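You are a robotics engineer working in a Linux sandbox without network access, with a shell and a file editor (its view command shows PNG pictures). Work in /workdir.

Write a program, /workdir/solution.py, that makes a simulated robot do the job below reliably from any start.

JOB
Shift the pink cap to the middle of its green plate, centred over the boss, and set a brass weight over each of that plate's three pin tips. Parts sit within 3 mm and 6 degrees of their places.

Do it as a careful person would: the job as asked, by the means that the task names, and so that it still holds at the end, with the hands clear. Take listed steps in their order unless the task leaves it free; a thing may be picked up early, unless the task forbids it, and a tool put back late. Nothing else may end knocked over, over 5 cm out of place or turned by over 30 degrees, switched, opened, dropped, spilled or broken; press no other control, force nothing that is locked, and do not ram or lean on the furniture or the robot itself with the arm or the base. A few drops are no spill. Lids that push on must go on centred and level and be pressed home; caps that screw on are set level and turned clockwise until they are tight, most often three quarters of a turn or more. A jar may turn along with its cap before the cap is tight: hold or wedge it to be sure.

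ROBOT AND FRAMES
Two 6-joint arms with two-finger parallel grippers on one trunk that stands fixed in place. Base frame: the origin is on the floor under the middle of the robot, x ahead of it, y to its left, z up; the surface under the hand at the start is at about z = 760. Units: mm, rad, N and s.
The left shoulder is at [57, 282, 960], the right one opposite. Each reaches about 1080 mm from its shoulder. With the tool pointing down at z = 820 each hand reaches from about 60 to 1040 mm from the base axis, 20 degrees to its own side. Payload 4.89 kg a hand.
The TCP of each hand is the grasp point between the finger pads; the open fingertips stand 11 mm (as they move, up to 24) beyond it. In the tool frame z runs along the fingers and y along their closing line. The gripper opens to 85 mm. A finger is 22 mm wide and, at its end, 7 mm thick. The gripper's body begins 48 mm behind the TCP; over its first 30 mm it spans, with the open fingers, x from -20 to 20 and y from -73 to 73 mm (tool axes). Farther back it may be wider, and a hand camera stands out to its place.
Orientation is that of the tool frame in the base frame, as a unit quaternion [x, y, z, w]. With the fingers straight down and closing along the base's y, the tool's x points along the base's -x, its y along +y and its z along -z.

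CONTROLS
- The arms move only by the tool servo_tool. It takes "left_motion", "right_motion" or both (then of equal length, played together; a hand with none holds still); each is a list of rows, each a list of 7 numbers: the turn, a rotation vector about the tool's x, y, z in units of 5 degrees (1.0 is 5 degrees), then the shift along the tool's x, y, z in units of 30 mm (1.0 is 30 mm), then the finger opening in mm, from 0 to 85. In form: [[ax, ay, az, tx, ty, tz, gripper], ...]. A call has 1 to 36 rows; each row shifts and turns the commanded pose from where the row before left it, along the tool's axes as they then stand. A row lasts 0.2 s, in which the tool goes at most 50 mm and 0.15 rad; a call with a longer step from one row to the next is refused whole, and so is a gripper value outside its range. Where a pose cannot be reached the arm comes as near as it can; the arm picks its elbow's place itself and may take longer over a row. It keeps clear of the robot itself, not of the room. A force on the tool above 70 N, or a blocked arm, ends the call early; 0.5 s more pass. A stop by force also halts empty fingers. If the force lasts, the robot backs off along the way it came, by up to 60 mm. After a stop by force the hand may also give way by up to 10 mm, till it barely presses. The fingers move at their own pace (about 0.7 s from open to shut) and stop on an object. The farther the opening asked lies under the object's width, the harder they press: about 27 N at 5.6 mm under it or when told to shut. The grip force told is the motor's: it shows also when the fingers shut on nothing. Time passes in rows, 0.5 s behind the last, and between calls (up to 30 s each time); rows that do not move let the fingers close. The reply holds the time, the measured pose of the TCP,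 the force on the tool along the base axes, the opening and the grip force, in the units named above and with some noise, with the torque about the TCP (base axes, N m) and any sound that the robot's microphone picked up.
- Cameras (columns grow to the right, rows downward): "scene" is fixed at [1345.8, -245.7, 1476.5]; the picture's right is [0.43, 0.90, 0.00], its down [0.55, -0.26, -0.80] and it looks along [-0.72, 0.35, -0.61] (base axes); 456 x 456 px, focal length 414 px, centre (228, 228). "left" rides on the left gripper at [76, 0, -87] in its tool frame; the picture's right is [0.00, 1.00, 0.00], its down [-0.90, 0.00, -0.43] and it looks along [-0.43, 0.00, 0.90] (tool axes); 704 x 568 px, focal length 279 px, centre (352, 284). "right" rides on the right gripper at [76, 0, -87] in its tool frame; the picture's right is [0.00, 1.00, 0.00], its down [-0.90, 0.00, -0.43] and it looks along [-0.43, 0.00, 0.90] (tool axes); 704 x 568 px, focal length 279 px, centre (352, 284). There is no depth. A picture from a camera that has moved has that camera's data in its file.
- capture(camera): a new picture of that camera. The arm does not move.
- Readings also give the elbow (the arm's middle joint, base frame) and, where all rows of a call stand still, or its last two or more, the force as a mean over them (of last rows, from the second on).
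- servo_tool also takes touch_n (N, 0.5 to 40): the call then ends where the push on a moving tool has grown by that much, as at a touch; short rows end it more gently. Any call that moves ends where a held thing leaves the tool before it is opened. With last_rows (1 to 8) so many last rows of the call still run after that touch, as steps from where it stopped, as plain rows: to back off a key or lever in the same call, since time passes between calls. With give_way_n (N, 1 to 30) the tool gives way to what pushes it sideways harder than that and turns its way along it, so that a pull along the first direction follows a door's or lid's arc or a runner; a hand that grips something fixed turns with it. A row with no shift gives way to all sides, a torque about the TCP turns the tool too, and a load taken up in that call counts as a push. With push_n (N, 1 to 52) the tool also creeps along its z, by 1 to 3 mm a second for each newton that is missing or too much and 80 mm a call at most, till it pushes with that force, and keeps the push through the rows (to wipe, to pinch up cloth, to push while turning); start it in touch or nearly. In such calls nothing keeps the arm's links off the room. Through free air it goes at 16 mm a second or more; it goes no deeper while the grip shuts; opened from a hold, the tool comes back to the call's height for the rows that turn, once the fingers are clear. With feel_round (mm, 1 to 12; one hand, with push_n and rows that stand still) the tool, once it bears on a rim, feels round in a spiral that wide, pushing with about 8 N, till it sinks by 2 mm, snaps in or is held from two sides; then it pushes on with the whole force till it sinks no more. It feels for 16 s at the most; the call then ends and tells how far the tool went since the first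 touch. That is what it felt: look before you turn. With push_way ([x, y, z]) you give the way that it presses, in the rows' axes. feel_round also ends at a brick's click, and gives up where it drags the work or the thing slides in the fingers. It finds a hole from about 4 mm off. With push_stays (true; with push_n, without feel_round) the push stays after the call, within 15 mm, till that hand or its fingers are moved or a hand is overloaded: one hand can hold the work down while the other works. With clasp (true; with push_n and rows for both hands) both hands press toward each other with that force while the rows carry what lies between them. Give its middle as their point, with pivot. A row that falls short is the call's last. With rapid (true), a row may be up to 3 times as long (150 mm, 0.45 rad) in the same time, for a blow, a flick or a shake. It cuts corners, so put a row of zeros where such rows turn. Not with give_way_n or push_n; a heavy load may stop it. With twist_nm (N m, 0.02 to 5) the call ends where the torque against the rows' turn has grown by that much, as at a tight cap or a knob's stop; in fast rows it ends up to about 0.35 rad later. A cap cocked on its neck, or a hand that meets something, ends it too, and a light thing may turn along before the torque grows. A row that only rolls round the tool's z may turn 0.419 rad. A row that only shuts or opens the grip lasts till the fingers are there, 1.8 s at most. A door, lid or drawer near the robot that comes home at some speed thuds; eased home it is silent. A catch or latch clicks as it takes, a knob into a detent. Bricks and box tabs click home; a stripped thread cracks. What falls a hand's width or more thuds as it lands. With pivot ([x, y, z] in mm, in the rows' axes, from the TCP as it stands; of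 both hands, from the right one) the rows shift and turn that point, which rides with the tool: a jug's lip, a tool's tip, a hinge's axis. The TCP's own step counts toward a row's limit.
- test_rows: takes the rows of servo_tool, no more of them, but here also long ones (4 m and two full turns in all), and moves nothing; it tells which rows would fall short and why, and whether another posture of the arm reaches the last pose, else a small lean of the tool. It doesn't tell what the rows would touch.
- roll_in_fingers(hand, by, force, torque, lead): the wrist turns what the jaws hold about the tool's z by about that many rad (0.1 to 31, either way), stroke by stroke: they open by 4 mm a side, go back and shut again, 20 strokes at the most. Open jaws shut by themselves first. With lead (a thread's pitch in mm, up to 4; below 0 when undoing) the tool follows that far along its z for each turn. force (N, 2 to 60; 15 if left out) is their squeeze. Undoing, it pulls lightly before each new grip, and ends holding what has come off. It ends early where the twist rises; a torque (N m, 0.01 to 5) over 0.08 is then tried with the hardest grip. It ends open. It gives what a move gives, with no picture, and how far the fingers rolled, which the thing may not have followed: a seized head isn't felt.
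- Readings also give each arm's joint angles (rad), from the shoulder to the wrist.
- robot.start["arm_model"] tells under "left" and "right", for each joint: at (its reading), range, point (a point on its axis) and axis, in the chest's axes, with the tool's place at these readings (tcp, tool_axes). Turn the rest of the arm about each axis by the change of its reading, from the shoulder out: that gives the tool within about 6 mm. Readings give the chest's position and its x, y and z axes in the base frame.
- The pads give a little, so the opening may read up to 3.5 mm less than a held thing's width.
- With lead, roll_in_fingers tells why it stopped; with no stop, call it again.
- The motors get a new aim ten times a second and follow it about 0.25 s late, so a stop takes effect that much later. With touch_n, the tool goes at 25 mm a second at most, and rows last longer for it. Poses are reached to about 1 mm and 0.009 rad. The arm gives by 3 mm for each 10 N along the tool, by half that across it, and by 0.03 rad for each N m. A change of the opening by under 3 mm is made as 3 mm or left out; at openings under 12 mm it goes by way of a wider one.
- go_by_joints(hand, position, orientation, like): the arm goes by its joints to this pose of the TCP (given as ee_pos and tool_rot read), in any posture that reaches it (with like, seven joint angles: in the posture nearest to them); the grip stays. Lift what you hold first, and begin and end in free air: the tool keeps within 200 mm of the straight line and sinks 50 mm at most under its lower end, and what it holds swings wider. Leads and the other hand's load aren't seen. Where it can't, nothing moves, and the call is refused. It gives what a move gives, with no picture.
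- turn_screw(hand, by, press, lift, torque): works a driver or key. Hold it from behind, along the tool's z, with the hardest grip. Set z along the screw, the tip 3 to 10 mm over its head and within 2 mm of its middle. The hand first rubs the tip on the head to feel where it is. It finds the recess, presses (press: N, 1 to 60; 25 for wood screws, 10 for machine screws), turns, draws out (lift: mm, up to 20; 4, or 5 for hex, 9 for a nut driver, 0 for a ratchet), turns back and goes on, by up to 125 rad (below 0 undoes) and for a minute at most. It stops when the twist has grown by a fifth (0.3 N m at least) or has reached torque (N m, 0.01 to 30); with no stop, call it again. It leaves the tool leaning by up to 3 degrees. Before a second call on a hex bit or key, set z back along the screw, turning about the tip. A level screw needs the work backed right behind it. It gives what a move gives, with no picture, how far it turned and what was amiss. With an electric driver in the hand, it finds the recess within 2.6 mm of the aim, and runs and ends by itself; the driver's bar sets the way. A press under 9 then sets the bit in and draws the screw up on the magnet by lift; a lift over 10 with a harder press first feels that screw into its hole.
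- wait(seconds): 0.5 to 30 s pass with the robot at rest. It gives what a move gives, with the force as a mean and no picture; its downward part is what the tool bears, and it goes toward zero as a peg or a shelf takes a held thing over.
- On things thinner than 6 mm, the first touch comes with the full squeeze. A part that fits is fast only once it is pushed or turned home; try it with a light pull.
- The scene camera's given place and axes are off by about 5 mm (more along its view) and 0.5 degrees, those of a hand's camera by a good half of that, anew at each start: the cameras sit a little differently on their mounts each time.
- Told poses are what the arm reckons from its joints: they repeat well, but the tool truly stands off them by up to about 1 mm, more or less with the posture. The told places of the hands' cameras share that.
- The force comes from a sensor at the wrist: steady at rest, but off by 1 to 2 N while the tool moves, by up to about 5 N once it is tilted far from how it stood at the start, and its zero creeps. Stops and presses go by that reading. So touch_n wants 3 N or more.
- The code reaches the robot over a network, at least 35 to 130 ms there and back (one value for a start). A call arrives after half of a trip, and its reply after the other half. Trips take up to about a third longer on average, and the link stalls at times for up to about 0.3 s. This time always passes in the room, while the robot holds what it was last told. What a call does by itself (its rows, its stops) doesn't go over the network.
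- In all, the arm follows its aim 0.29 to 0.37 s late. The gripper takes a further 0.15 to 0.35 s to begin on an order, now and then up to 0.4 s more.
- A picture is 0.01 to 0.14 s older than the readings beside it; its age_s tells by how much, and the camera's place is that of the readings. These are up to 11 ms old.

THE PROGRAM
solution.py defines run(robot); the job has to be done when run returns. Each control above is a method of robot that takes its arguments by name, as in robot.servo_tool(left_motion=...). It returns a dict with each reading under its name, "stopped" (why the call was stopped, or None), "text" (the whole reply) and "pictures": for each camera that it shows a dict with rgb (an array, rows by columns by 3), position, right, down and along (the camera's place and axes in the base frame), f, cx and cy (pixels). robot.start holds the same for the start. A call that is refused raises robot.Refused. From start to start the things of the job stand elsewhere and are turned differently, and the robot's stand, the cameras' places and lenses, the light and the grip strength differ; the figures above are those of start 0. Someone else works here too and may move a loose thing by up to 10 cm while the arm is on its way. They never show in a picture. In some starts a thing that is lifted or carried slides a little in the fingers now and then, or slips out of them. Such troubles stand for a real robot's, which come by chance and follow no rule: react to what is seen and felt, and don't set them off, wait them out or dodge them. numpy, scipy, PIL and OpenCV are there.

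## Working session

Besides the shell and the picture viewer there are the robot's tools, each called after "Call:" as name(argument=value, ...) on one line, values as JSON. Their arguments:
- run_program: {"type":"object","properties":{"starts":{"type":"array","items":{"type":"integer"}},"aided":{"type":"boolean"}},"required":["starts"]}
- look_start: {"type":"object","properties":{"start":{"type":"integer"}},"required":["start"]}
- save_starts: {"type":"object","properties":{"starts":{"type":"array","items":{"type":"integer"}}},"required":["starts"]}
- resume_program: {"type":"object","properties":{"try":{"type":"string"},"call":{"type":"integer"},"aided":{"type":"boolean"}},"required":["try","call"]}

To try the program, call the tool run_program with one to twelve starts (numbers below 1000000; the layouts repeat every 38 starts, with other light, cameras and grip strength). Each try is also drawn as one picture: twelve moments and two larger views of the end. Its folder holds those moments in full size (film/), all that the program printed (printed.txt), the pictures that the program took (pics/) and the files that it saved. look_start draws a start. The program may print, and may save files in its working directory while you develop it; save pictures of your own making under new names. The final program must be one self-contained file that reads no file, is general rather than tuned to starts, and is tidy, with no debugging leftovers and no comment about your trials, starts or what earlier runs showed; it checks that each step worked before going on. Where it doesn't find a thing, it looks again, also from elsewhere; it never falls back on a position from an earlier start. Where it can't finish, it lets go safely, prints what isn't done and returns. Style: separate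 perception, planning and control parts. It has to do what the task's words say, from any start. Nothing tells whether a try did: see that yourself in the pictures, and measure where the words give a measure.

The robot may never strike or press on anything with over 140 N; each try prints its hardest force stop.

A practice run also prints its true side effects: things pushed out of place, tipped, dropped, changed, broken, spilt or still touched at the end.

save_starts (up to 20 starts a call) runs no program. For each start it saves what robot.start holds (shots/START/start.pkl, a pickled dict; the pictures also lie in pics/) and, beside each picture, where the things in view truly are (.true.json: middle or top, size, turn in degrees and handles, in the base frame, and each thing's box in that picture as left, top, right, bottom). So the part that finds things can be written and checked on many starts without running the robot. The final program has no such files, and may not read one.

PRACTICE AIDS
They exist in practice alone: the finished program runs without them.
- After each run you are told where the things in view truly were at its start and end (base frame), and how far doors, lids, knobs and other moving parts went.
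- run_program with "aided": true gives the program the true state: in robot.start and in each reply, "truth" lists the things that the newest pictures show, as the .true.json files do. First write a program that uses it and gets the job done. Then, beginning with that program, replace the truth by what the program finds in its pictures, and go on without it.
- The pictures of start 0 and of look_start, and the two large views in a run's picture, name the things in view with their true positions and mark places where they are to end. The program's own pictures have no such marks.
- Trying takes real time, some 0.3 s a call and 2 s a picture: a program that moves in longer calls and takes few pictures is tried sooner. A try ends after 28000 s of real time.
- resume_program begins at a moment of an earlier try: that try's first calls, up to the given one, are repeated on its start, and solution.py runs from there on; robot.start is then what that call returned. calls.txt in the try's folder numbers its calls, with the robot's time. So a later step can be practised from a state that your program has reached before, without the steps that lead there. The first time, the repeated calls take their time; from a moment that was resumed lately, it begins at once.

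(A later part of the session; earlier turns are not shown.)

```bash
cd /workdir; cat src/c_planning.py
```

```text
# ======================================================================================
# Planning
# ======================================================================================

CRUISE_Z = Plate.HEIGHT + 90.0
DRAWER_PULLS = (0.0, 100.0, 160.0, 150.0, 140.0, 120.0, 80.0)
SPINS = Pose(R=np.array([rotation(UP * turn) for turn in np.arange(0, 360, 4) * DEG]))

Posture = namedtuple("Posture", "wrist angles joint forearm slack")
Stance = namedtuple("Stance", "tool cost")
Move = namedtuple("Move", "arm part source pick target put cost")


class Arm:
    """One arm: a turning base, two links in an upright plane, and a wrist of three joints."""

    ROLL_LIMIT = 2.95

    def __init__(self, start, side):
        model, chest = start["arm_model"][side], np.array(start["chest position"])
        points, tcp = np.array(model["point"]) + chest, np.array(model["tcp"]) + chest
        normal, pointing = unit(model["axis"][1]), np.array(model["tool_axes"][2])
        self.side, self.base = side, points[0]
        self.span = norm(cross(points[3] - points[1], normal)) + norm(cross(points[4] - points[3], normal))
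        self.hand = (tcp - points[5]) @ pointing
        wrist = tcp - pointing * self.hand
        self.link = abs((wrist - points[5]) @ unit(model["axis"][5]))
        self.offset = (wrist - self.base) @ normal

    def heading(self, place):
        x, y, _ = (place - self.base).T
        return np.arctan2(y, x) - np.arcsin(np.clip(self.offset / np.hypot(x, y), -1, 1))

    def posture(self, tool):
        """The wrist's place and angles, its first joint, the forearm's end, and the reach to spare.

        The tool may be one pose or a stack of them.
        """
        x, y, z = np.moveaxis(tool.R, -1, 0)
        wrist = tool.p - z * self.hand
        heading = self.heading(wrist)
        ahead, normal = level(heading), level(heading + np.pi / 2)
        link = np.cross(z, normal)
        link /= np.linalg.norm(link, axis=-1, keepdims=True) + 1e-9
        angles = np.array([np.arctan2(link[..., 2], (link * ahead).sum(-1)),
                           np.arccos(np.clip((z * normal).sum(-1), -1, 1)),
                           np.arctan2((link * y).sum(-1), -(link * x).sum(-1))])
        joint = wrist - self.link * link
        slack = self.span - np.linalg.norm(joint - self.offset * normal - self.base, axis=-1)
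        return Posture(wrist, angles, joint, joint - 1.1 * self.offset * normal, slack)

    def allows(self, posture, spare=1.5):
        off_the_trunk = np.minimum(posture.wrist[..., 0], posture.joint[..., 0]) > self.base[0] + 150
        in_reach = (posture.slack > spare) & (posture.slack < 500)
        return off_the_trunk & in_reach & (abs(posture.angles[2]) < self.ROLL_LIMIT)

    def path(self, start, goal):
        """A function from 0..1 to tool poses on the way, on which no wrist joint winds up."""
        step = start.step_to(goal)
        if norm(step[3:]) < 0.1 and norm(step[:3]) < 200:
            return lambda share: start.nudged(share * step)
        first, last = self.posture(start), self.posture(goal)

        def pose_at(share):
            wrist = first.wrist + share * (last.wrist - first.wrist)
            pitch, swing, roll = first.angles + share * (last.angles - first.angles)
            ahead = level(self.heading(wrist))
            normal, link = cross(UP, ahead), ahead * np.cos(pitch) + UP * np.sin(pitch)
            z = normal * np.cos(swing) + cross(normal, link) * np.sin(swing)
            p = np.r_[(wrist + z * self.hand)[:2], start.p[2] + share * (goal.p[2] - start.p[2])]
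            return Pose(p, np.column_stack([-link, cross(link, z), z])).spun(roll)

        return pose_at

    def parked(self):
        """A pose high beside the robot, out of the other arm's way."""
        return leaning(self.base + [300.0, np.sign(self.base[1]) * 190.0, 140.0], np.pi, 0.0)

    def viewpoint(self, mount, place, height=CRUISE_Z, aside=0.0, turn=30 * DEG, lean=30 * DEG):
        """A tool pose from which the camera sees a place clear of the fingers, or None.

        The camera is turned off the arm's heading by turn and stands beside the place by aside.
        """
        azimuth = self.heading(place) + np.sign(self.offset) * turn
        tool = leaning(UP * height, azimuth, lean)
        eye = tool @ mount
        sight = eye.R @ [0.0, -0.3, 1.0]
        spot = eye.p + sight * (place[2] - eye.p[2]) / sight[2]
        tool = tool.shifted(place - spot + level(azimuth + np.pi / 2) * aside)
        outward = level(self.heading(place))
        for shift in 0, -20, 20, -40, 40, -60, 60, -80, 80, -100, 100, -130, 130:
            if self.allows(self.posture(tool.shifted(outward * shift)), spare=20.0):
                return tool.shifted(outward * shift)
        return None


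class Gripper:
    """The shape of a hand, in the tool frame."""

    PAD_WIDTH, MARGIN = 22.0, 3.0
    BULK = np.array([(0, y, -70, 22) for y in (-50, -25, 0, 25, 50)]
                    + [(76, y, -87, 12) for y in (-20, 0, 20)]
                    + [(55, 0, -100, 20), (-45, 0, -115, 25), (0, 0, -110, 45), (0, 0, -170, 48)], float)

    @staticmethod
    def tip(opening):
        """How far the fingertips stand beyond the TCP: they move on an arc."""
        return np.sqrt(57.15 ** 2 - (opening / 2 - 5.2) ** 2) - 33.15

    @classmethod
    def fingertips(cls, opening):
        return np.array([(0.0, side * (opening / 2 + 3.5), cls.tip(opening)) for side in (-1, 1)])

    @classmethod
    def balls(cls, part):
        """Balls (x, y, z, radius) that cover the hand while it opens and shuts on the part."""
        finger = [(0, 11, 0), (0, 11, 7.5), (9, 11, 8), (18, 11, 9), (28, 11, 12), (38, 14, 20), (50, 18, 28)]
        return np.r_[[(x * breadth, side * (opening / 2 + out), cls.tip(opening) - back, 0.0)
                      for opening, rows in ((part.opening, finger), (2 * part.radius, finger[:2]))
                      for back, breadth, out in rows for x in (-1, 0, 1) for side in (-1, 1)], cls.BULK]

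    @classmethod
    def grasps(cls, part):
        """Every firm grasp across the part, as a Stance in its frame, the best first."""
        tip, flank = cls.tip(2 * part.radius), UP * np.arange(part.flank[0] + 0.25, part.flank[1], 0.5)[:, None]
        grasps = []
        for pitch in np.arange(-175, 181, 5) * DEG:
            centred = leaning(flank.mean(0), 0.0, pitch)
            for across in (-8, -6, -4, -2, 0, 2, 4, 6, 8):
                for depth in (0, 2, 4, 7, 11):
                    tool = centred @ Pose((-across, 0.0, depth - tip))
                    x, _, z = tool.local(flank).T
                    contact = 0.5 * ((abs(x) < cls.PAD_WIDTH / 2 - cls.MARGIN) & (z < tip - 1.0)).sum()
                    if contact >= 7.5:
                        grasps.append(Stance(tool, 0.3 * (np.ptp(part.flank) - contact)
                                             + 0.015 * across ** 2 + 0.04 * (11 - depth)))
        return sorted(grasps, key=lambda grasp: grasp.cost)


class Surroundings:
    """What the hand has to keep off: the fixture, as it stands round the plate, and loose parts."""

    BLOCKS = [((-128, -111), (121, 115), 2.0),       # the plate with its glue bead
              ((115, 75), (198, 115), 3.0),          # its tab
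              ((-128, 110), (121, 157), -3.0),       # the blocks that carry it
              ((-205, 323), (235, 334), 65.0)]       # the drawer's front pane
    GUARD = ((-230, 333), (1000, 373), 100.0)        # the fixed rail over the shut drawer's front

    def __init__(self, plate, loose=(), felt=()):
        """Loose parts are given as (part, place of its middle), felt things as the places touched."""
        self.plate = plate
        low, high, top = self.GUARD
        self.guard = (np.subtract(low, (0, plate.pull)), np.subtract(high, (0, plate.pull)), top)
        self.posts = [(plate.pose.p, 7.0, plate.pose.p[2] + 13.0)]
        self.posts += [(pin, 5.0, pin[2] + Plate.PIN_HEIGHT) for pin in plate.pose.place(Plate.PINS)]
        self.posts += [(place, part.radius + 2.0, place[2] + part.half_height + 2.0) for part, place in loose]
        self.posts += [(place, 4.0, place[2] + 2.0) for place in felt]

    def clearance(self, middles, radii, floor):
        """How far each ball stays off everything on its way down from above."""
        local = self.plate.pose.local(middles)
        clear = middles[..., 2] - floor
        for low, high, top in self.BLOCKS + [self.guard]:
            beside = np.linalg.norm(local[..., :2] - np.clip(local[..., :2], low, high), axis=-1)
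            clear = np.minimum(clear, np.maximum(np.where(beside > 0, beside, -np.inf), local[..., 2] - top))
        for place, radius, top in self.posts:
            beside = np.linalg.norm(middles[..., :2] - place[:2], axis=-1) - radius
            clear = np.minimum(clear, np.maximum(beside, middles[..., 2] - top))
        return clear - radii

    def off_the_guard(self, tool):
        """The tool pose, moved aside if the fingers would come near the guard rail."""
        low, _, top = self.guard
        _, y, z = self.plate.pose.local(tool.p)
        return tool.shifted(self.plate.pose.R[:, 1] * min(low[1] - 65 - y, 0.0)) if z < top + 50 else tool


class Planner:
    """Chooses arm, grasp and tool poses to bring one kind of part from one pose to another."""

    MOST_LEAN = 57 * DEG

    def __init__(self, part, arms):
        self.part, self.arms = part, arms
        self.grasps, self.balls = Gripper.grasps(part), Gripper.balls(part)

    def stance(self, arm, grasp, pose, surroundings):
        """The best tool pose for this grasp of the part at this pose, or None."""
        tools = pose @ SPINS @ grasp
        lean, skew = np.arccos(np.clip(-tools.axis[:, 2], -1, 1)), abs(tools.R[:, 2, 1])
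        usable = (lean < self.MOST_LEAN) & (skew < 0.26)
        if not usable.any():
            return None
        posture = arm.posture(tools)
        usable &= arm.allows(posture) & arm.allows(arm.posture(tools.shifted(UP * (CRUISE_Z - tools.p[:, 2:]))))
        k = np.flatnonzero(usable)
        if not len(k):
            return None
        middles = np.concatenate([self.balls[:, :3] @ tools.R[k].transpose(0, 2, 1) + tools.p[k, None],
                                  posture.wrist[k, None], posture.joint[k, None], posture.forearm[k, None]], 1)
        radii = np.r_[self.balls[:, 3], 62.0, 62.0, 42.0]
        clear = surroundings.clearance(middles, radii, max(self.part.foot(pose), BENCH_Z - 4))
        least, bulk = clear.min(1), clear[:, radii > 0].min(1)
        roll = posture.angles[2, k] * np.sign(arm.offset)
        cost = (np.maximum(6 - least, 0) + 0.05 * np.maximum(12 - least, 0) + 0.02 * np.maximum(50 - bulk, 0)
                + 0.15 * np.maximum(25 - posture.slack[k], 0) + 6 * skew[k]
                + 0.6 * abs(lean[k] - 15 * DEG) + 0.15 * abs(roll - 2.6))
        cost[(least < 2.5) | (bulk < 8)] = np.inf
        best = cost.argmin()
        return Stance(Pose(tools.p[k[best]], tools.R[k[best]]), cost[best]) if np.isfinite(cost[best]) else None

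    def _from_above(self, grasp, *poses):
        """Whether the grasp can come from far enough above with the part at each of the poses."""
        return all(abs(angle(grasp.axis, -UP) - angle(pose.axis, UP)) < self.MOST_LEAN for pose in poses)

    def reaches(self, target, surroundings):
        """Whether any hand can hold the part at the target."""
        return any(self.stance(arm, grasp.tool, target, surroundings)
                   for grasp in self.grasps if self._from_above(grasp.tool, target) for arm in self.arms)

    def direct(self, source, target, surroundings):
        """The best move from source to target in one grasp, or None."""
        best, grasps = None, [grasp for grasp in self.grasps if self._from_above(grasp.tool, source, target)]
        for handicap, arm in enumerate(self.arms):
            for grasp in grasps:
                limit = (best.cost if best else np.inf) - grasp.cost - 1.5 * handicap
                if limit <= 0:
                    break
                put = self.stance(arm, grasp.tool, target, surroundings)
                pick = put and put.cost < limit and self.stance(arm, grasp.tool, source, surroundings)
                if pick and put.cost + pick.cost < limit:
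                    cost = grasp.cost + put.cost + pick.cost + 1.5 * handicap
                    best = Move(arm, self.part, source, pick.tool, target, put.tool, cost)
        return best

    def rests(self, spot):
        """Poses in which the part can be left at a spot on the bench, the most useful first."""
        axes = (UP, level(90 * DEG), level(-90 * DEG), -UP)
        return [self.part.resting(spot, axis, BENCH_Z) for axis in axes]

    def by_way_of(self, spots, source, surroundings):
        """A move to one of the bare spots that makes the part more upright or easier to take."""
        for kind in range(4):
            for spot in spots:
                move = self.direct(source, self.rests(spot)[kind], surroundings)
                if move:
                    return move
        return None


def aligned(tool, held, target):
    """The tool pose nearest to this one that has the held part exactly at the target."""
    now = tool @ held
    R = rotation(cross(now.axis, target.axis) / np.sinc(angle(now.axis, target.axis) / np.pi)) @ tool.R
    return Pose(target.p - R @ held.p, R)
```

```bash
cd /workdir; cat src/d_control.py
```

```text
# ======================================================================================
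# Control
# ======================================================================================

class Hand:
    """Drives one arm and its gripper, and takes its pictures."""

    ROWS_PER_CALL = 36

    def __init__(self, robot, side):
        self.robot, self.side = robot, side
        self.arm, self.camera = Arm(robot.start, side), Camera()
        self.readings, self.opening = robot.start, 85.0
        self.aim = self.pose
        self.mount = self.aim.inverse() @ View(robot.start["pictures"][side], self.camera).told

    def reading(self, name):
        return self.readings[f"{self.side}_{name}"]

    @property
    def pose(self):
        return Pose(self.reading("ee_pos"), Rotation.from_quat(self.reading("tool_rot")).as_matrix())

    def look(self):
        return View(self.robot.capture(camera=self.side)["pictures"][self.side], self.camera)

    def _play(self, poses, **options):
        """Sends the tool through the poses. Tells why it was stopped, or None."""
        for first in range(0, len(poses), self.ROWS_PER_CALL):
            rows, aim = [], self.aim
            for pose in poses[first:first + self.ROWS_PER_CALL]:
                step, aim = aim.step_to(pose), pose
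                rows.append([*np.r_[step[3:] / (5 * DEG), step[:3] / 30].tolist(), self.opening])
            try:
                self.readings = self.robot.servo_tool(**{f"{self.side}_motion": rows}, **options)
            except self.robot.Refused as refusal:
                raise Trouble(f"a move was refused: {refusal}") from refusal
            self.aim = self.pose if self.readings["stopped"] else aim
            if self.readings["stopped"]:
                return self.readings["stopped"]
        return None

    def _way(self, start, goal, stride):
        """Poses from start to goal, at most a stride apart, easing in and out."""
        path = self.arm.path(start, goal)
        samples = [path(share) for share in np.linspace(0, 1, 13)]
        steps = np.array([a.step_to(b) for a, b in zip(samples, samples[1:])])
        rows = 12 * max(np.linalg.norm(steps[:, :3], axis=1).max() / stride,
                        np.linalg.norm(steps[:, 3:], axis=1).max() / 0.13)
        count = int(rows) + (4 if rows > 2 else 1)
        speeds = np.minimum(np.minimum(np.arange(count) + 1, count - np.arange(count)), 3 if rows > 2 else 1)
        return [path(share) for share in np.cumsum(speeds) / speeds.sum()]

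    def move(self, *goals, stride=42.0):
        """Goes through free air by way of the goals, comes to rest and checks that it arrived."""
        poses = [pose for a, b in zip((self.aim, *goals), goals) for pose in self._way(a, b, stride)]
        stopped = self._play(poses + [goals[-1]] * 2)
        miss = self.aim.step_to(self.pose)
        if norm(miss[:3]) > 2.0 or norm(miss[3:]) > 0.02:
            self.aim = self.pose
        if stopped or norm(miss[:3]) > 6.0 or norm(miss[3:]) > 0.06:
            raise Trouble(stopped or f"the {self.side} hand did not get where it was sent")

    def travel(self, goal):
        """Goes to the goal above everything that stands on the bench."""
        def lifted(pose):
            return [pose.shifted(UP * (CRUISE_Z - pose.p[2]))] if pose.p[2] < CRUISE_Z - 1 else []

        self.move(*lifted(self.aim), *lifted(goal), goal)

    def feel(self, goal, stride, force):
        """Creeps toward the goal until the tool meets that force. Tells whether it did."""
        count = int(norm(goal.p - self.aim.p) / stride) + 1
        path = self.arm.path(self.aim, goal)
        return self._play([path((i + 1) / count) for i in range(count)], touch_n=force) is not None

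    def feel_round(self, force, width):
        """Bears down and circles till the tool sinks or is held from two sides. Tells whether it was."""
        stopped = self._play([self.aim] * 4, push_n=force, push_way=(-UP @ self.aim.R).tolist(), feel_round=width)
        self.aim = self.pose
        return stopped is not None

    def set_opening(self, opening):
        self.opening = float(opening)
        self._play([self.aim] * 4)

    def holds(self, part):
        return self.opening < 2 * part.radius and abs(self.reading("opening") - 2 * part.radius + 1) < 4


class Carry:
    """Carries out one planned move: takes the part, watches it in the fingers and sets it down."""

    TOUCH_N = 4.5
    HOVER = 20.0

    def __init__(self, hand, move):
        self.hand, self.move, self.part = hand, move, move.part
        self.seen, self.obstacles = None, []

    @property
    def held(self):
        """The part's pose in the tool frame."""
        return self.hand.mount @ self.seen

    def pick(self):
        hand, part, pick = self.hand, self.part, self.move.pick
        closing = pick.R[:, 1]
        rise = unit(UP - closing * closing[2])
        hand.opening = part.opening
        hand.travel(pick.shifted(rise * 45))
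        view = hand.look()
        if part.fills(view, self.move.source) < 0.8:
            raise Trouble(f"the {part.name} is no longer where it was seen")
        source = part.follow(view, self.move.source, 1.5, 0.3)
        pick = pick.shifted((source.p - self.move.source.p) * [1, 1, 0])
        if hand.feel(pick, stride=5.0, force=8.0):
            if norm(hand.pose.p - pick.p) > 4:
                self.obstacles = list(hand.pose.place(Gripper.fingertips(part.opening)))
                raise Trouble(f"the fingers met something on their way down to the {part.name}")
            hand.move(hand.aim.shifted(UP * 1.5))
        hand.set_opening(2 * part.radius - 8)
        if not hand.holds(part):
            raise Trouble(f"the fingers did not shut on the {part.name}")
        view = hand.look()
        pose = part.follow(view, hand.pose @ self._between_pads(hand.pose.inverse() @ source), 1.5, 0.4)
        self.seen = view.told.inverse() @ pose
        log("pick", part.name, source.p - self.move.source.p, "held", self.held.p, "planned", (pick.inverse() @ self.move.source).p, hand.reading("opening"), hand.reading("finger_force"))
        if part.fills(view, pose) < 0.6:
            raise Trouble(f"the {part.name} does not sit in the fingers as planned")
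        hand.move(hand.aim.shifted(rise * 30), stride=15.0)

    @staticmethod
    def _between_pads(held):
        """Shut fingers centre a part and set its axis along their pads."""
        flat = np.array([1.0, 0.0, 1.0])
        z, y = unit(held.axis * flat), np.array([0.0, 1.0, 0.0])
        return Pose(held.p * flat, np.column_stack([cross(y, z), y, z]))

    def watch(self):
        """Takes a picture and follows the part, which may have slid. Gives the view and the pose."""
        view = self.hand.look()
        guess = view.told @ self.seen
        pose = self.part.follow(view, guess, 0.9, 2.5)
        log("slid", pose.p - guess.p, angle(pose.axis, guess.axis) / DEG)
        self.seen = view.told.inverse() @ pose
        return view, pose

    def put(self, plate=None):
        """Sets the part down at its target, which is taken relative to the plate if one is given."""
        hand, part, target = self.hand, self.part, self.move.target
        hover = aligned(self.move.put, self.held, target).shifted(UP * self.HOVER)
        hand.travel(hover)
        for _ in range(3):
            if not hand.holds(part):
                raise Trouble(f"the {part.name} slipped out of the fingers")
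            view, pose = self.watch()
            if angle(pose.axis, target.axis) > 12 * DEG:
                raise Trouble(f"the {part.name} has turned in the fingers")
            if plate:
                target = plate.seen_in(view) @ plate.pose.inverse() @ self.move.target
            if self._lower(pose, target, over_pin=plate and part is WEIGHT):
                return self.release()
            hand.move(hand.aim.shifted(UP * 12), hover, stride=10.0)
        raise Trouble(f"the {part.name} does not come to rest at its place")

    def _lower(self, pose, target, over_pin):
        """Lowers the part from its pose till it bears. Tells whether it then rests at the target."""
        hand = self.hand
        tool, held = aligned(hand.aim, hand.aim.inverse() @ pose, target), hand.pose.inverse() @ pose
        hand.move(tool.shifted(UP * 9), stride=10.0)
        bears = hand.feel(tool.shifted(UP * -11), stride=1.2, force=self.TOUCH_N)
        log("put", self.part.name, bears, (hand.pose @ held).p - target.p, "slack", hand.arm.posture(tool).slack)
        if bears and over_pin and hand.holds(self.part) and (hand.pose @ held).p[2] > target.p[2] + 1.2:
            bears = hand.feel_round(force=9.0, width=4.0)
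            log("round", bears, (hand.pose @ held).p - target.p)
        miss = (hand.pose @ held).p - target.p
        return bears and hand.holds(self.part) and norm(miss[:2]) < 4.5 and miss[2] < (3.0 if over_pin else 7.0)

    def release(self):
        self.hand.set_opening(self.part.opening)
        self.hand.move(self.hand.aim.shifted(UP * 40), stride=12.0)

    def has_dropped(self):
        return self.seen is not None and not self.hand.holds(self.part)

    def give_up(self):
        """Takes a part that is still held back to where it came from, and lets go."""
        hand, pick = self.hand, self.move.pick
        if self.seen is not None and hand.holds(self.part):
            if apart(hand.aim.p, pick.p) > 8:
                hand.travel(pick.shifted(UP * 25))
            hand.feel(hand.aim.shifted(UP * (pick.p[2] - 10 - hand.aim.p[2])), stride=2.0, force=self.TOUCH_N)
        self.release()


class Drawer:
    """Slides the drawer by the block that sticks out from under the plate's near corner."""

    GRASP = leaning((-120.7, 133.2, 5.7), 90 * DEG, 35 * DEG)
    BLOCK_WIDTH, OPENING, GIVE, MOST_FORCE = 10.0, 36.0, 2.5, 30.0

    @classmethod
    def slide(cls, hand, plate, pull):
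        """Brings the drawer so far out, or home if the pull is zero. Gives the pull that the hand felt."""
        grasp = plate.pose @ cls.GRASP
        hand.opening = cls.OPENING
        hand.travel(grasp.shifted(UP * 45))
        try:
            if hand.feel(grasp, stride=5.0, force=8.0):
                raise Trouble("the fingers met something on their way down to the drawer")
            hand.set_opening(0.0)
            if abs(hand.reading("opening") - cls.BLOCK_WIDTH) > 3:
                raise Trouble("the fingers did not shut on the drawer's block")
            beyond = plate.pulled(pull + np.sign(pull - plate.pull) * cls.GIVE)
            hand.feel(beyond.pose @ cls.GRASP, stride=4.0, force=cls.MOST_FORCE)
            log("drawer", pull, hand.pose.p - grasp.p, hand.readings["stopped"], hand.reading("contact_force"))
            return plate.pull + (hand.pose.p - grasp.p) @ plate.pose.R[:, 1]
        finally:
            hand.set_opening(cls.OPENING)
            hand.move(hand.aim.shifted(UP * 40), stride=12.0)
```

```bash
cd /workdir; cat src/e_job.py; cat dev/build.sh dev/hook.py dev/edit.py
```

```text
# ======================================================================================
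# The job
# ======================================================================================

Goal = namedtuple("Goal", "name part place")

GOALS = [Goal("the cap over the boss", CAP, (0.0, 0.0, 0.0)),
         Goal("a weight over the far corner pin", WEIGHT, tuple(Plate.PINS[0])),
         Goal("a weight over the pin of the far side", WEIGHT, tuple(Plate.PINS[1])),
         Goal("a weight over the near corner pin", WEIGHT, tuple(Plate.PINS[2]))]


class Job:
    """Looks, plans and acts in turn until every goal is seen to be met."""

    ROUNDS, MOST_DETOURS = 45, 6
    LOOKOUTS = [(560.0, -50.0), (850.0, 150.0), (560.0, 300.0), (820.0, -200.0), (520.0, -350.0), (950.0, 350.0)]

    def __init__(self, robot):
        self.robot = robot
        self.hands = {side: Hand(robot, side) for side in ("left", "right")}
        self.cameras = {"scene": Camera(), **{side: hand.camera for side, hand in self.hands.items()}}
        self.hand, self.calibrated, self.plate = None, set(), None
        self.planners = {part: Planner(part, []) for part in (CAP, WEIGHT)}
        views = [View(picture, self.cameras[name]) for name, picture in robot.start["pictures"].items()]
        self.clues = {part: part.places(views) for part in (CAP, WEIGHT)}
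        self.open_goals, self.unchecked = list(GOALS), None
        self.attempts, self.detours, self.dead_ends = Counter(), Counter(), Counter()
        self.obstacles = []

    def do(self):
        for place in self.clues[CAP][:1] + 2 * self.LOOKOUTS:
            with reporting():
                self.find_plate(place)
                break
        for _ in range(self.ROUNDS if self.plate else 0):
            goals = [goal for goal in self.open_goals if self.dead_ends[goal] < 2]
            with reporting():
                if self.unchecked:
                    self.audit()
                elif not goals:
                    return
                elif not self.advance(goals[0]):
                    self.dead_ends[goals[0]] += 1

    def finish(self):
        """Shuts the drawer, takes the hands clear and tells what is left undone."""
        if self.plate:
            with reporting():
                self.set_drawer(0.0)
        for hand in self.hands.values():
            with reporting():
                hand.travel(hand.arm.parked())
        undone = [goal.name for goal in self.open_goals]
        undone += [f"checking {self.unchecked.name}"] if self.unchecked else []
        undone += ["shutting the drawer"] if self.plate and self.plate.pull else []
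        print(f"Not done: {'; '.join(undone)}." if undone else "Done: the cap and the three weights are in place.")

    # ---- Looking ---------------------------------------------------------------------

    def use(self, hand):
        """Makes this the working hand; the other one gets out of its way."""
        if hand is not self.hand:
            other = next(other for other in self.hands.values() if other is not hand)
            other.travel(other.arm.parked())
            self.hand = hand
        if self.plate and hand not in self.calibrated:
            self.calibrate(self.plate, spread=1.0, turn=0.2 * DEG)
            self.calibrated.add(hand)

    def views_of(self, place, *outlooks):
        """Pictures of a place, one for each outlook, by a hand that can take them."""
        for hand in sorted(self.hands.values(), key=lambda hand: hand is not self.hand):
            tools = [hand.arm.viewpoint(hand.mount, place, **outlook) for outlook in outlooks]
            if all(tools):
                self.use(hand)
                return [self.view_from(tool) for tool in tools]
        return []

    def view_from(self, tool):
        self.hand.travel(Surroundings(self.plate).off_the_guard(tool) if self.plate else tool)
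        return self.hand.look()

    def overview(self, place):
        return self.views_of(np.r_[place[:2], BENCH_Z], dict(height=1000.0))

    def survey(self, place):
        """Wide views of a place: from a hand high above it and from the fixed camera."""
        views = self.overview(place)
        return views + [View(self.robot.capture(camera="scene")["pictures"]["scene"], self.cameras["scene"])]

    def sight_plate(self, place):
        """The rough pose of the glued plate, if it is round about a place."""
        for view in self.overview(place):
            plate = Plate.search(view, place)
            if plate:
                return Pose(np.r_[plate.pose.p[:2], Plate.HEIGHT], plate.pose.R)
        raise Trouble("the glued plate is not to be seen from here")

    def find_plate(self, place):
        pose = self.calibrate(Plate(self.sight_plate(place)), spread=8.0, turn=3 * DEG)
        if pose is None:
            raise Trouble("the plate does not look the same from all sides")
        self.plate, self.calibrated = Plate(pose), {self.hand}

    def calibrate(self, plate, spread, turn):
        """Finds how the working hand's camera sits, from views of the plate at several turns and leans.

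        Gives the plate's pose as these views have it, or None if they don't agree.
        """
        hand = self.hand
        tools = [hand.arm.viewpoint(hand.mount, plate.pose.p, turn=aside * DEG, lean=lean * DEG)
                 for aside, lean in ((30, 50), (30, 15), (100, 10), (165, -15))]
        views = [self.view_from(tool) for tool in tools if tool]
        if views:
            pose, agreeing = plate.fit(views, spread, turn, calibrate=hand.camera)
            log("calibrated", hand.side, len(views), pose.p, agreeing, hand.camera.correction.p)
            if agreeing >= 80 * len(views):
                return pose
        hand.camera.correction = Pose()
        return None

    def target(self, goal):
        return self.plate.pose @ Pose(goal.place + UP * goal.part.half_height)

    def settled(self):
        """The parts that are in their places, as (part, place)."""
        return [(goal.part, self.target(goal).p) for goal in GOALS if goal not in self.open_goals]

    def loose(self, part, places):
        return [place for place in places
                if all(apart(place, other) > part.radius for kind, other in self.settled() if kind is part)]

    def note(self, part, places):
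        """Makes these the first clues to where such parts are."""
        self.clues[part] = places + [clue for clue in self.clues[part] if is_new(clue, places)]

    def inspect(self, part, place, known):
        """Looks closely at a place. Gives the pose of a part there that isn't known yet, or None, and the views."""
        views = self.views_of(place, dict(aside=120.0), dict(aside=-120.0))
        for third_look in False, True:
            if third_look:
                views += self.views_of(place, dict(lean=5 * DEG, turn=60 * DEG))
            nearby = [other for other in self.loose(part, part.places(views))
                      if apart(other, place) < 150 and is_new(other, known, part.radius)]
            for other in sorted(nearby, key=lambda other: apart(other, place))[:3]:
                sighting = part.identify(views, other)
                log("inspect", part.name, place, other, sighting.pose.p, sighting.pose.axis, sighting.score)
                if sighting.score > 0.66:
                    return sighting.pose, views
            if not nearby:
                break
        return None, views

    def find(self, part):
        """Yields the loose parts of this kind, each with the views that show it. It looks all over if need be."""
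        looked_at, found = [], []
        for lookout in [None] + self.LOOKOUTS:
            if lookout:
                self.note(part, self.loose(part, part.places(self.survey(lookout)))[:4])
            for place in self.loose(part, self.clues[part])[:5]:
                if is_new(place, looked_at + found):
                    pose, views = self.inspect(part, place, found)
                    looked_at.append(place)
                    if pose:
                        found.append(pose.p)
                        yield pose, views

    def bare_spots(self):
        """Empty places on the bench in front of the plate."""
        spots = [self.plate.pose.place([x, y, BENCH_Z - Plate.HEIGHT]) for x in (-440, -490) for y in (0, -70, 70, -140, 140)]
        views = self.views_of(spots[0], dict(height=1000.0, lean=20 * DEG))
        return [spot for spot in spots if any(is_bare(view, spot) for view in views)][:3]

    def audit(self):
        """Looks at the plate and notes which goals are met, the newest one with most care."""
        self.set_drawer(0.0)
        newest = self.unchecked
        place = (self.target(newest).p + self.plate.pose.p) / 2
        views = self.views_of(place, dict(aside=110.0, height=910.0), dict(aside=-110.0, height=910.0))
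        met = []
        for goal in (goal for goal in GOALS if goal not in self.open_goals):
            target = self.target(goal).p
            tolerance = 1.8 if goal is newest and goal.part is CAP and self.attempts[goal] < 3 else 2.8
            if self.miss(goal, views) <= tolerance or self.miss(goal, self.views_of(
                    target, dict(aside=70.0), dict(aside=-70.0, lean=15 * DEG))) <= tolerance:
                met.append(goal)
            else:
                self.note(goal.part, [target])
        self.open_goals, self.unchecked = [goal for goal in GOALS if goal not in met], None

    def miss(self, goal, views):
        """How far the views show the goal's part from its place; endless if they don't show it there."""
        if not views:
            return np.inf
        target = self.plate.seen_in(*views) @ self.plate.pose.inverse() @ self.target(goal)
        sighting = goal.part.fit_resting(views, target)
        log("audit", goal.name, sighting.pose.p - target.p, sighting.score)
        return apart(sighting.pose.p, target.p) if sighting.score > 0.5 else np.inf

    # ---- Acting ----------------------------------------------------------------------

    def surroundings(self, part, source, views):
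        """What stands round a part that is to be taken, as the views show it."""
        parts = self.settled()
        for kind in CAP, WEIGHT:
            count = sum(goal.part is kind for goal in self.open_goals)
            parts += [(kind, place) for place in self.loose(kind, kind.places(views))[:count]
                      if apart(place, source.p) > part.radius + kind.radius - 4]
        return Surroundings(self.plate, parts, self.obstacles)

    def set_drawer(self, pull):
        """Slides the drawer until the plate is seen to stand so far out."""
        slides = 0
        while abs(self.plate.pull - pull) > (5.0 if pull else 0.0):
            slides += 1
            if slides > 3:
                raise Trouble("the drawer does not slide")
            self.use(self.hands["left"])
            with reporting():
                self.plate = self.plate.pulled(Drawer.slide(self.hand, self.plate, pull))
            seen = self.plate.pull + self.plate.pose.local(self.sight_plate(self.plate.pose.p).p)[1]
            log("drawer seen", self.plate.pull, seen)
            self.plate = self.plate.pulled(seen if seen > 3.0 else 0.0)

    def in_reach(self, goal, pull):
        """Whether a hand could set the goal's part with the drawer so far out."""
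        plate = self.plate.pulled(pull)
        shift = plate.pose.p - self.plate.pose.p
        surroundings = Surroundings(plate, [(part, place + shift) for part, place in self.settled()])
        return self.planners[goal.part].reaches(self.target(goal).shifted(shift), surroundings)

    def bring_in_reach(self, goal):
        """Leaves the drawer shut if that will do, or else pulls it out. Tells whether the goal is then in reach."""
        for pull in DRAWER_PULLS:
            if self.in_reach(goal, pull):
                self.set_drawer(pull)
                if self.in_reach(goal, self.plate.pull):
                    return True
        return False

    def advance(self, goal):
        """One move to the goal, or to a spot from which that is easier. Tells whether there was one."""
        part, planner = goal.part, self.planners[goal.part]
        planner.arms = sorted((hand.arm for hand in self.hands.values()), key=lambda arm: arm is not self.hand.arm)
        if not self.bring_in_reach(goal):
            print(f"No hand reaches far enough to set {goal.name}.")
            return False
        for source, views in self.find(part):
            surroundings = self.surroundings(part, source, views)
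            move = planner.direct(source, self.target(goal), surroundings)
            if move:
                self.carry_out(move, self.plate)
                self.open_goals.remove(goal)
                self.attempts[goal] += 1
                self.unchecked = goal
                return True
            move = self.detours[goal] < self.MOST_DETOURS and planner.by_way_of(self.bare_spots(), source, surroundings)
            if move:
                self.carry_out(move)
                self.detours[goal] += 1
                self.note(part, [move.target.p])
                return True
        print(f"There is no {part.name} that can be taken.")
        self.obstacles = []
        return False

    def carry_out(self, move, plate=None):
        log("move", move.arm.side, move.cost, move.target.p, move.target.axis, "pick", move.pick.p, move.pick.axis, move.pick.R[:, 0], "put", move.put.axis, move.put.R[:, 0])
        part = move.part
        self.use(self.hands[move.arm.side])
        self.clues[part] = [clue for clue in self.clues[part] if is_new(clue, [move.source.p])]
        carry = Carry(self.hand, move)
        try:
            carry.pick()
            carry.put(plate)
        except Trouble:
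            self.note(part, [move.source.p])
            self.obstacles += carry.obstacles
            if carry.has_dropped():
                self.note(part, [np.r_[self.hand.pose.p[:2], move.source.p[2]]])
            carry.give_up()
            raise


def run(robot):
    job = Job(robot)
    try:
        job.do()
    finally:
        job.finish()
cd /workdir; cat src/*.py dev/log.py > dev/sol.py; [ -n "$1" ] && cp dev/sol.py solution.py; true


import pickle as _pickle
_run = run


class _Spy:
    def __init__(self, robot):
        self.r, self.start, self.Refused, self.rec = robot, robot.start, robot.Refused, []

    def __getattr__(self, name):
        def call(**kw):
            out = getattr(self.r, name)(**kw)
            self.rec.append((name, {k: v for k, v in out.items() if k not in ("pictures", "text")},
                             {c: {k: v for k, v in p.items() if k != "rgb"} for c, p in out.get("pictures", {}).items()} if name == "capture" else None))
            return out
        return call


def run(robot):
    spy = _Spy(robot)
    try:
        _run(spy)
    finally:
        _pickle.dump(spy.rec, open("rec.pkl", "wb"))
def sub(f,a,b):
    f='/workdir/src/'+f; s=open(f).read(); assert s.count(a)==1,(s.count(a),a); open(f,'w').write(s.replace(a,b))
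def between(f,a,b,new):
    f='/workdir/src/'+f; s=open(f).read(); i=s.index(a); j=s.index(b,i) if b else len(s); open(f,'w').write(s[:i]+new+s[j:])
```

```bash
cd /workdir; ls; ls dev; cat dev/t9.py dev/util.py dev/res.py dev/log.py dev/tr.py; ls runs 2>/dev/null | tail -20
```

```text
dev
pics
runs
shots
solution.py
src
start0
tools_crop.py
tools_list.py
build.sh
data.py
ds.py
edit.py
held.py
hook.py
kin.py
lib0.py
lib1.py
log.py
pics.py
plate.pkl
platefit.py
rect.py
res.py
show.py
sol.py
src_v1
src_v2
t1.py
t10.py
t11.py
t12.py
t13.py
t14.py
t15.py
t16.py
t17.py
t18.py
t19.py
t2.py
t20.py
t21.py
t3.py
t4.py
t5.py
t6.py
t7.py
t8.py
t9.py
tr.py
util.py
x1.py
x2.py
x3.py
from util import *
import sys
P={p:Planner(p,[]) for p in (CAP,WEIGHT)}; print([len(x.grasps) for x in P.values()])
def d(T): return (round(np.degrees(np.arctan2(T.R[1,0],T.R[0,0]))),round(np.degrees(np.arcsin(T.R[2,0]))))
for s in map(int,sys.argv[1:]):
    st=start(s); arms=[Arm(st,h) for h in ('left','right')]; pl=Plate(Pose(np.array([981.5,224.5,802])+off(s)))
    ws=[np.array(t['centre']) for t in truth(s) if t['name']=='brass weight']; cap=[t for t in truth(s) if t['name']=='pink cap'][0]
    done=[]; print(s,off(s),cap['centre'],cap['tilt'])
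    for g,src in zip(GOALS,[Pose.along(cap['centre'],UP if cap['tilt']<90 else -UP)]+[Pose(w) for w in ws]):
        p=P[g.part]; p.arms=arms; tg=pl.pose@Pose(g.place+UP*g.part.half_height)
        S=Surroundings(pl,done+[(WEIGHT,w) for w in ws if apart(w,src.p)>1])
        for k in range(3):
            t=time.time(); m=p.direct(src,tg,S) or p.by_way_of([pl.pose.place([-440,y,-42]) for y in (0,-70,70)],src,S)
            if not m: print('   none'); break
            print('  ',g.part.name,m.arm.side,round(m.cost,1),m.target.axis,d(m.pick),d(m.put),(m.put.inverse()@m.target).p,m.put.p-m.target.p,'slack',round(m.arm.posture(m.put).slack),round(time.time()-t,1))
            if m.target is tg: break
            src=m.target
        done.append((g.part,tg.p))
import pickle,json,glob,os,cv2,numpy as np,time
from sol import *
import builtins; print=builtins.print
np.set_printoptions(suppress=True,precision=2,linewidth=200)
def truth(s):
    seen={}
    for c in ('scene','left','right'):
        for t in json.load(open(f'/workdir/shots/{s}/pics/000_{c}.true.json'))['things']:
            seen[(t['name'],tuple(t['centre']))]=t
    return list(seen.values())
def off(s): return np.array([t for t in truth(s%38) if t['name']=='hex key'][0]['centre'])-[650,65,762]
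def start(s): return pickle.load(open(f'/workdir/shots/{s}/start.pkl','rb'))
def mkview(p,cam=None):
    v=View(p,cam or Camera()); v.rgb=p['rgb']; return v
def load(path,cam=None):
    p=json.load(open(path.replace('.png','.json'))); p['rgb']=cv2.imread(path)[...,::-1]
    return mkview({k:(np.array(x) if isinstance(x,list) else x) for k,x in p.items()},cam)
def draw(v,part,pose,size=300,pad=1.5):
    pts,n=part.outline(v,pose); at=v.project(pose.place(pts)); g=part.edges(v,at,n,3); f=np.isfinite(g); px=at+n*g[:,None]; c=at.mean(0); r=max(abs(at-c).max()*pad,12); k=size/2/r
    M=np.array([[k,0,size/2-c[0]*k],[0,k,size/2-c[1]*k]]); im=cv2.warpAffine(v.rgb[...,::-1].copy(),M,(size,size),flags=cv2.INTER_CUBIC)
    for q in at: cv2.circle(im,tuple(map(int,(q-c)*k+size/2)),1,(0,255,0),-1)
    for q in px[f]: cv2.circle(im,tuple(map(int,(q-c)*k+size/2)),1,(255,100,0),-1)
    return im
def sheet(ims,n,path='/tmp/a.png'):
    ims=list(ims)
    while len(ims)%n: ims.append(ims[0]*0)
    cv2.imwrite(path,np.vstack([np.hstack(ims[i:i+n]) for i in range(0,len(ims),n)]))
import sys,glob,re,os
for r in sys.argv[1:]:
  for d in sorted(glob.glob(f'/workdir/runs/{r}*'),key=lambda d:int(d.split('start')[1])):
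    L=open(d+'/log.txt').read().splitlines()
    print(os.path.basename(d),open(d+'/calls.txt').read().splitlines()[-1],'|',L[-1][:40] if L else '')
    for l in L:
        if re.match('Trouble|Not |round|Traceback|\\w*Error',l): print('     ',l[:170])


np.set_printoptions(suppress=True, precision=2, linewidth=200)
_print = print


def log(*words):
    with open("log.txt", "a") as f:
        _print(*(round(float(w), 2) if isinstance(w, (float, np.floating)) else w for w in words), file=f)


def print(*words):
    log(*words)
    _print(str(words[0])[:110], *words[1:])
from held import *
r,a,b=sys.argv[1],int(sys.argv[2]),int(sys.argv[3]); s=int(r.split('start')[1]); st=start(s%38); A={h:Arm(st,h) for h in ('left','right')}; prev={}
for i,n,d,png in recs(r):
    for h in A:
        T=tool(d,h)
        if a<=i<=b and (h not in prev or norm(prev[h].p-T.p)>.3 or d['stopped'] and h in d['stopped']):
            P=A[h].posture(T); print(i,n[:5],h[0],T.p.round(0),T.axis,T.R[:,0],'el',np.round(d[h+'_elbow']),'j',P.joint.round(0),'sl',round(P.slack),'q',np.array(d[h+'_joint angles']),d[h+'_opening'],(d['stopped'] or '')[:75])
        prev[h]=T
    if png and a<=i<=b: print('    ',os.path.basename(png))
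011_start13
011_start14
011_start2
011_start23
011_start8
012_start24
013_start24
014_start4
015_start118
015_start138
016_start156
016_start157
016_start158
016_start161
016_start163
016_start164
016_start167
016_start168
016_start169
016_start170
```

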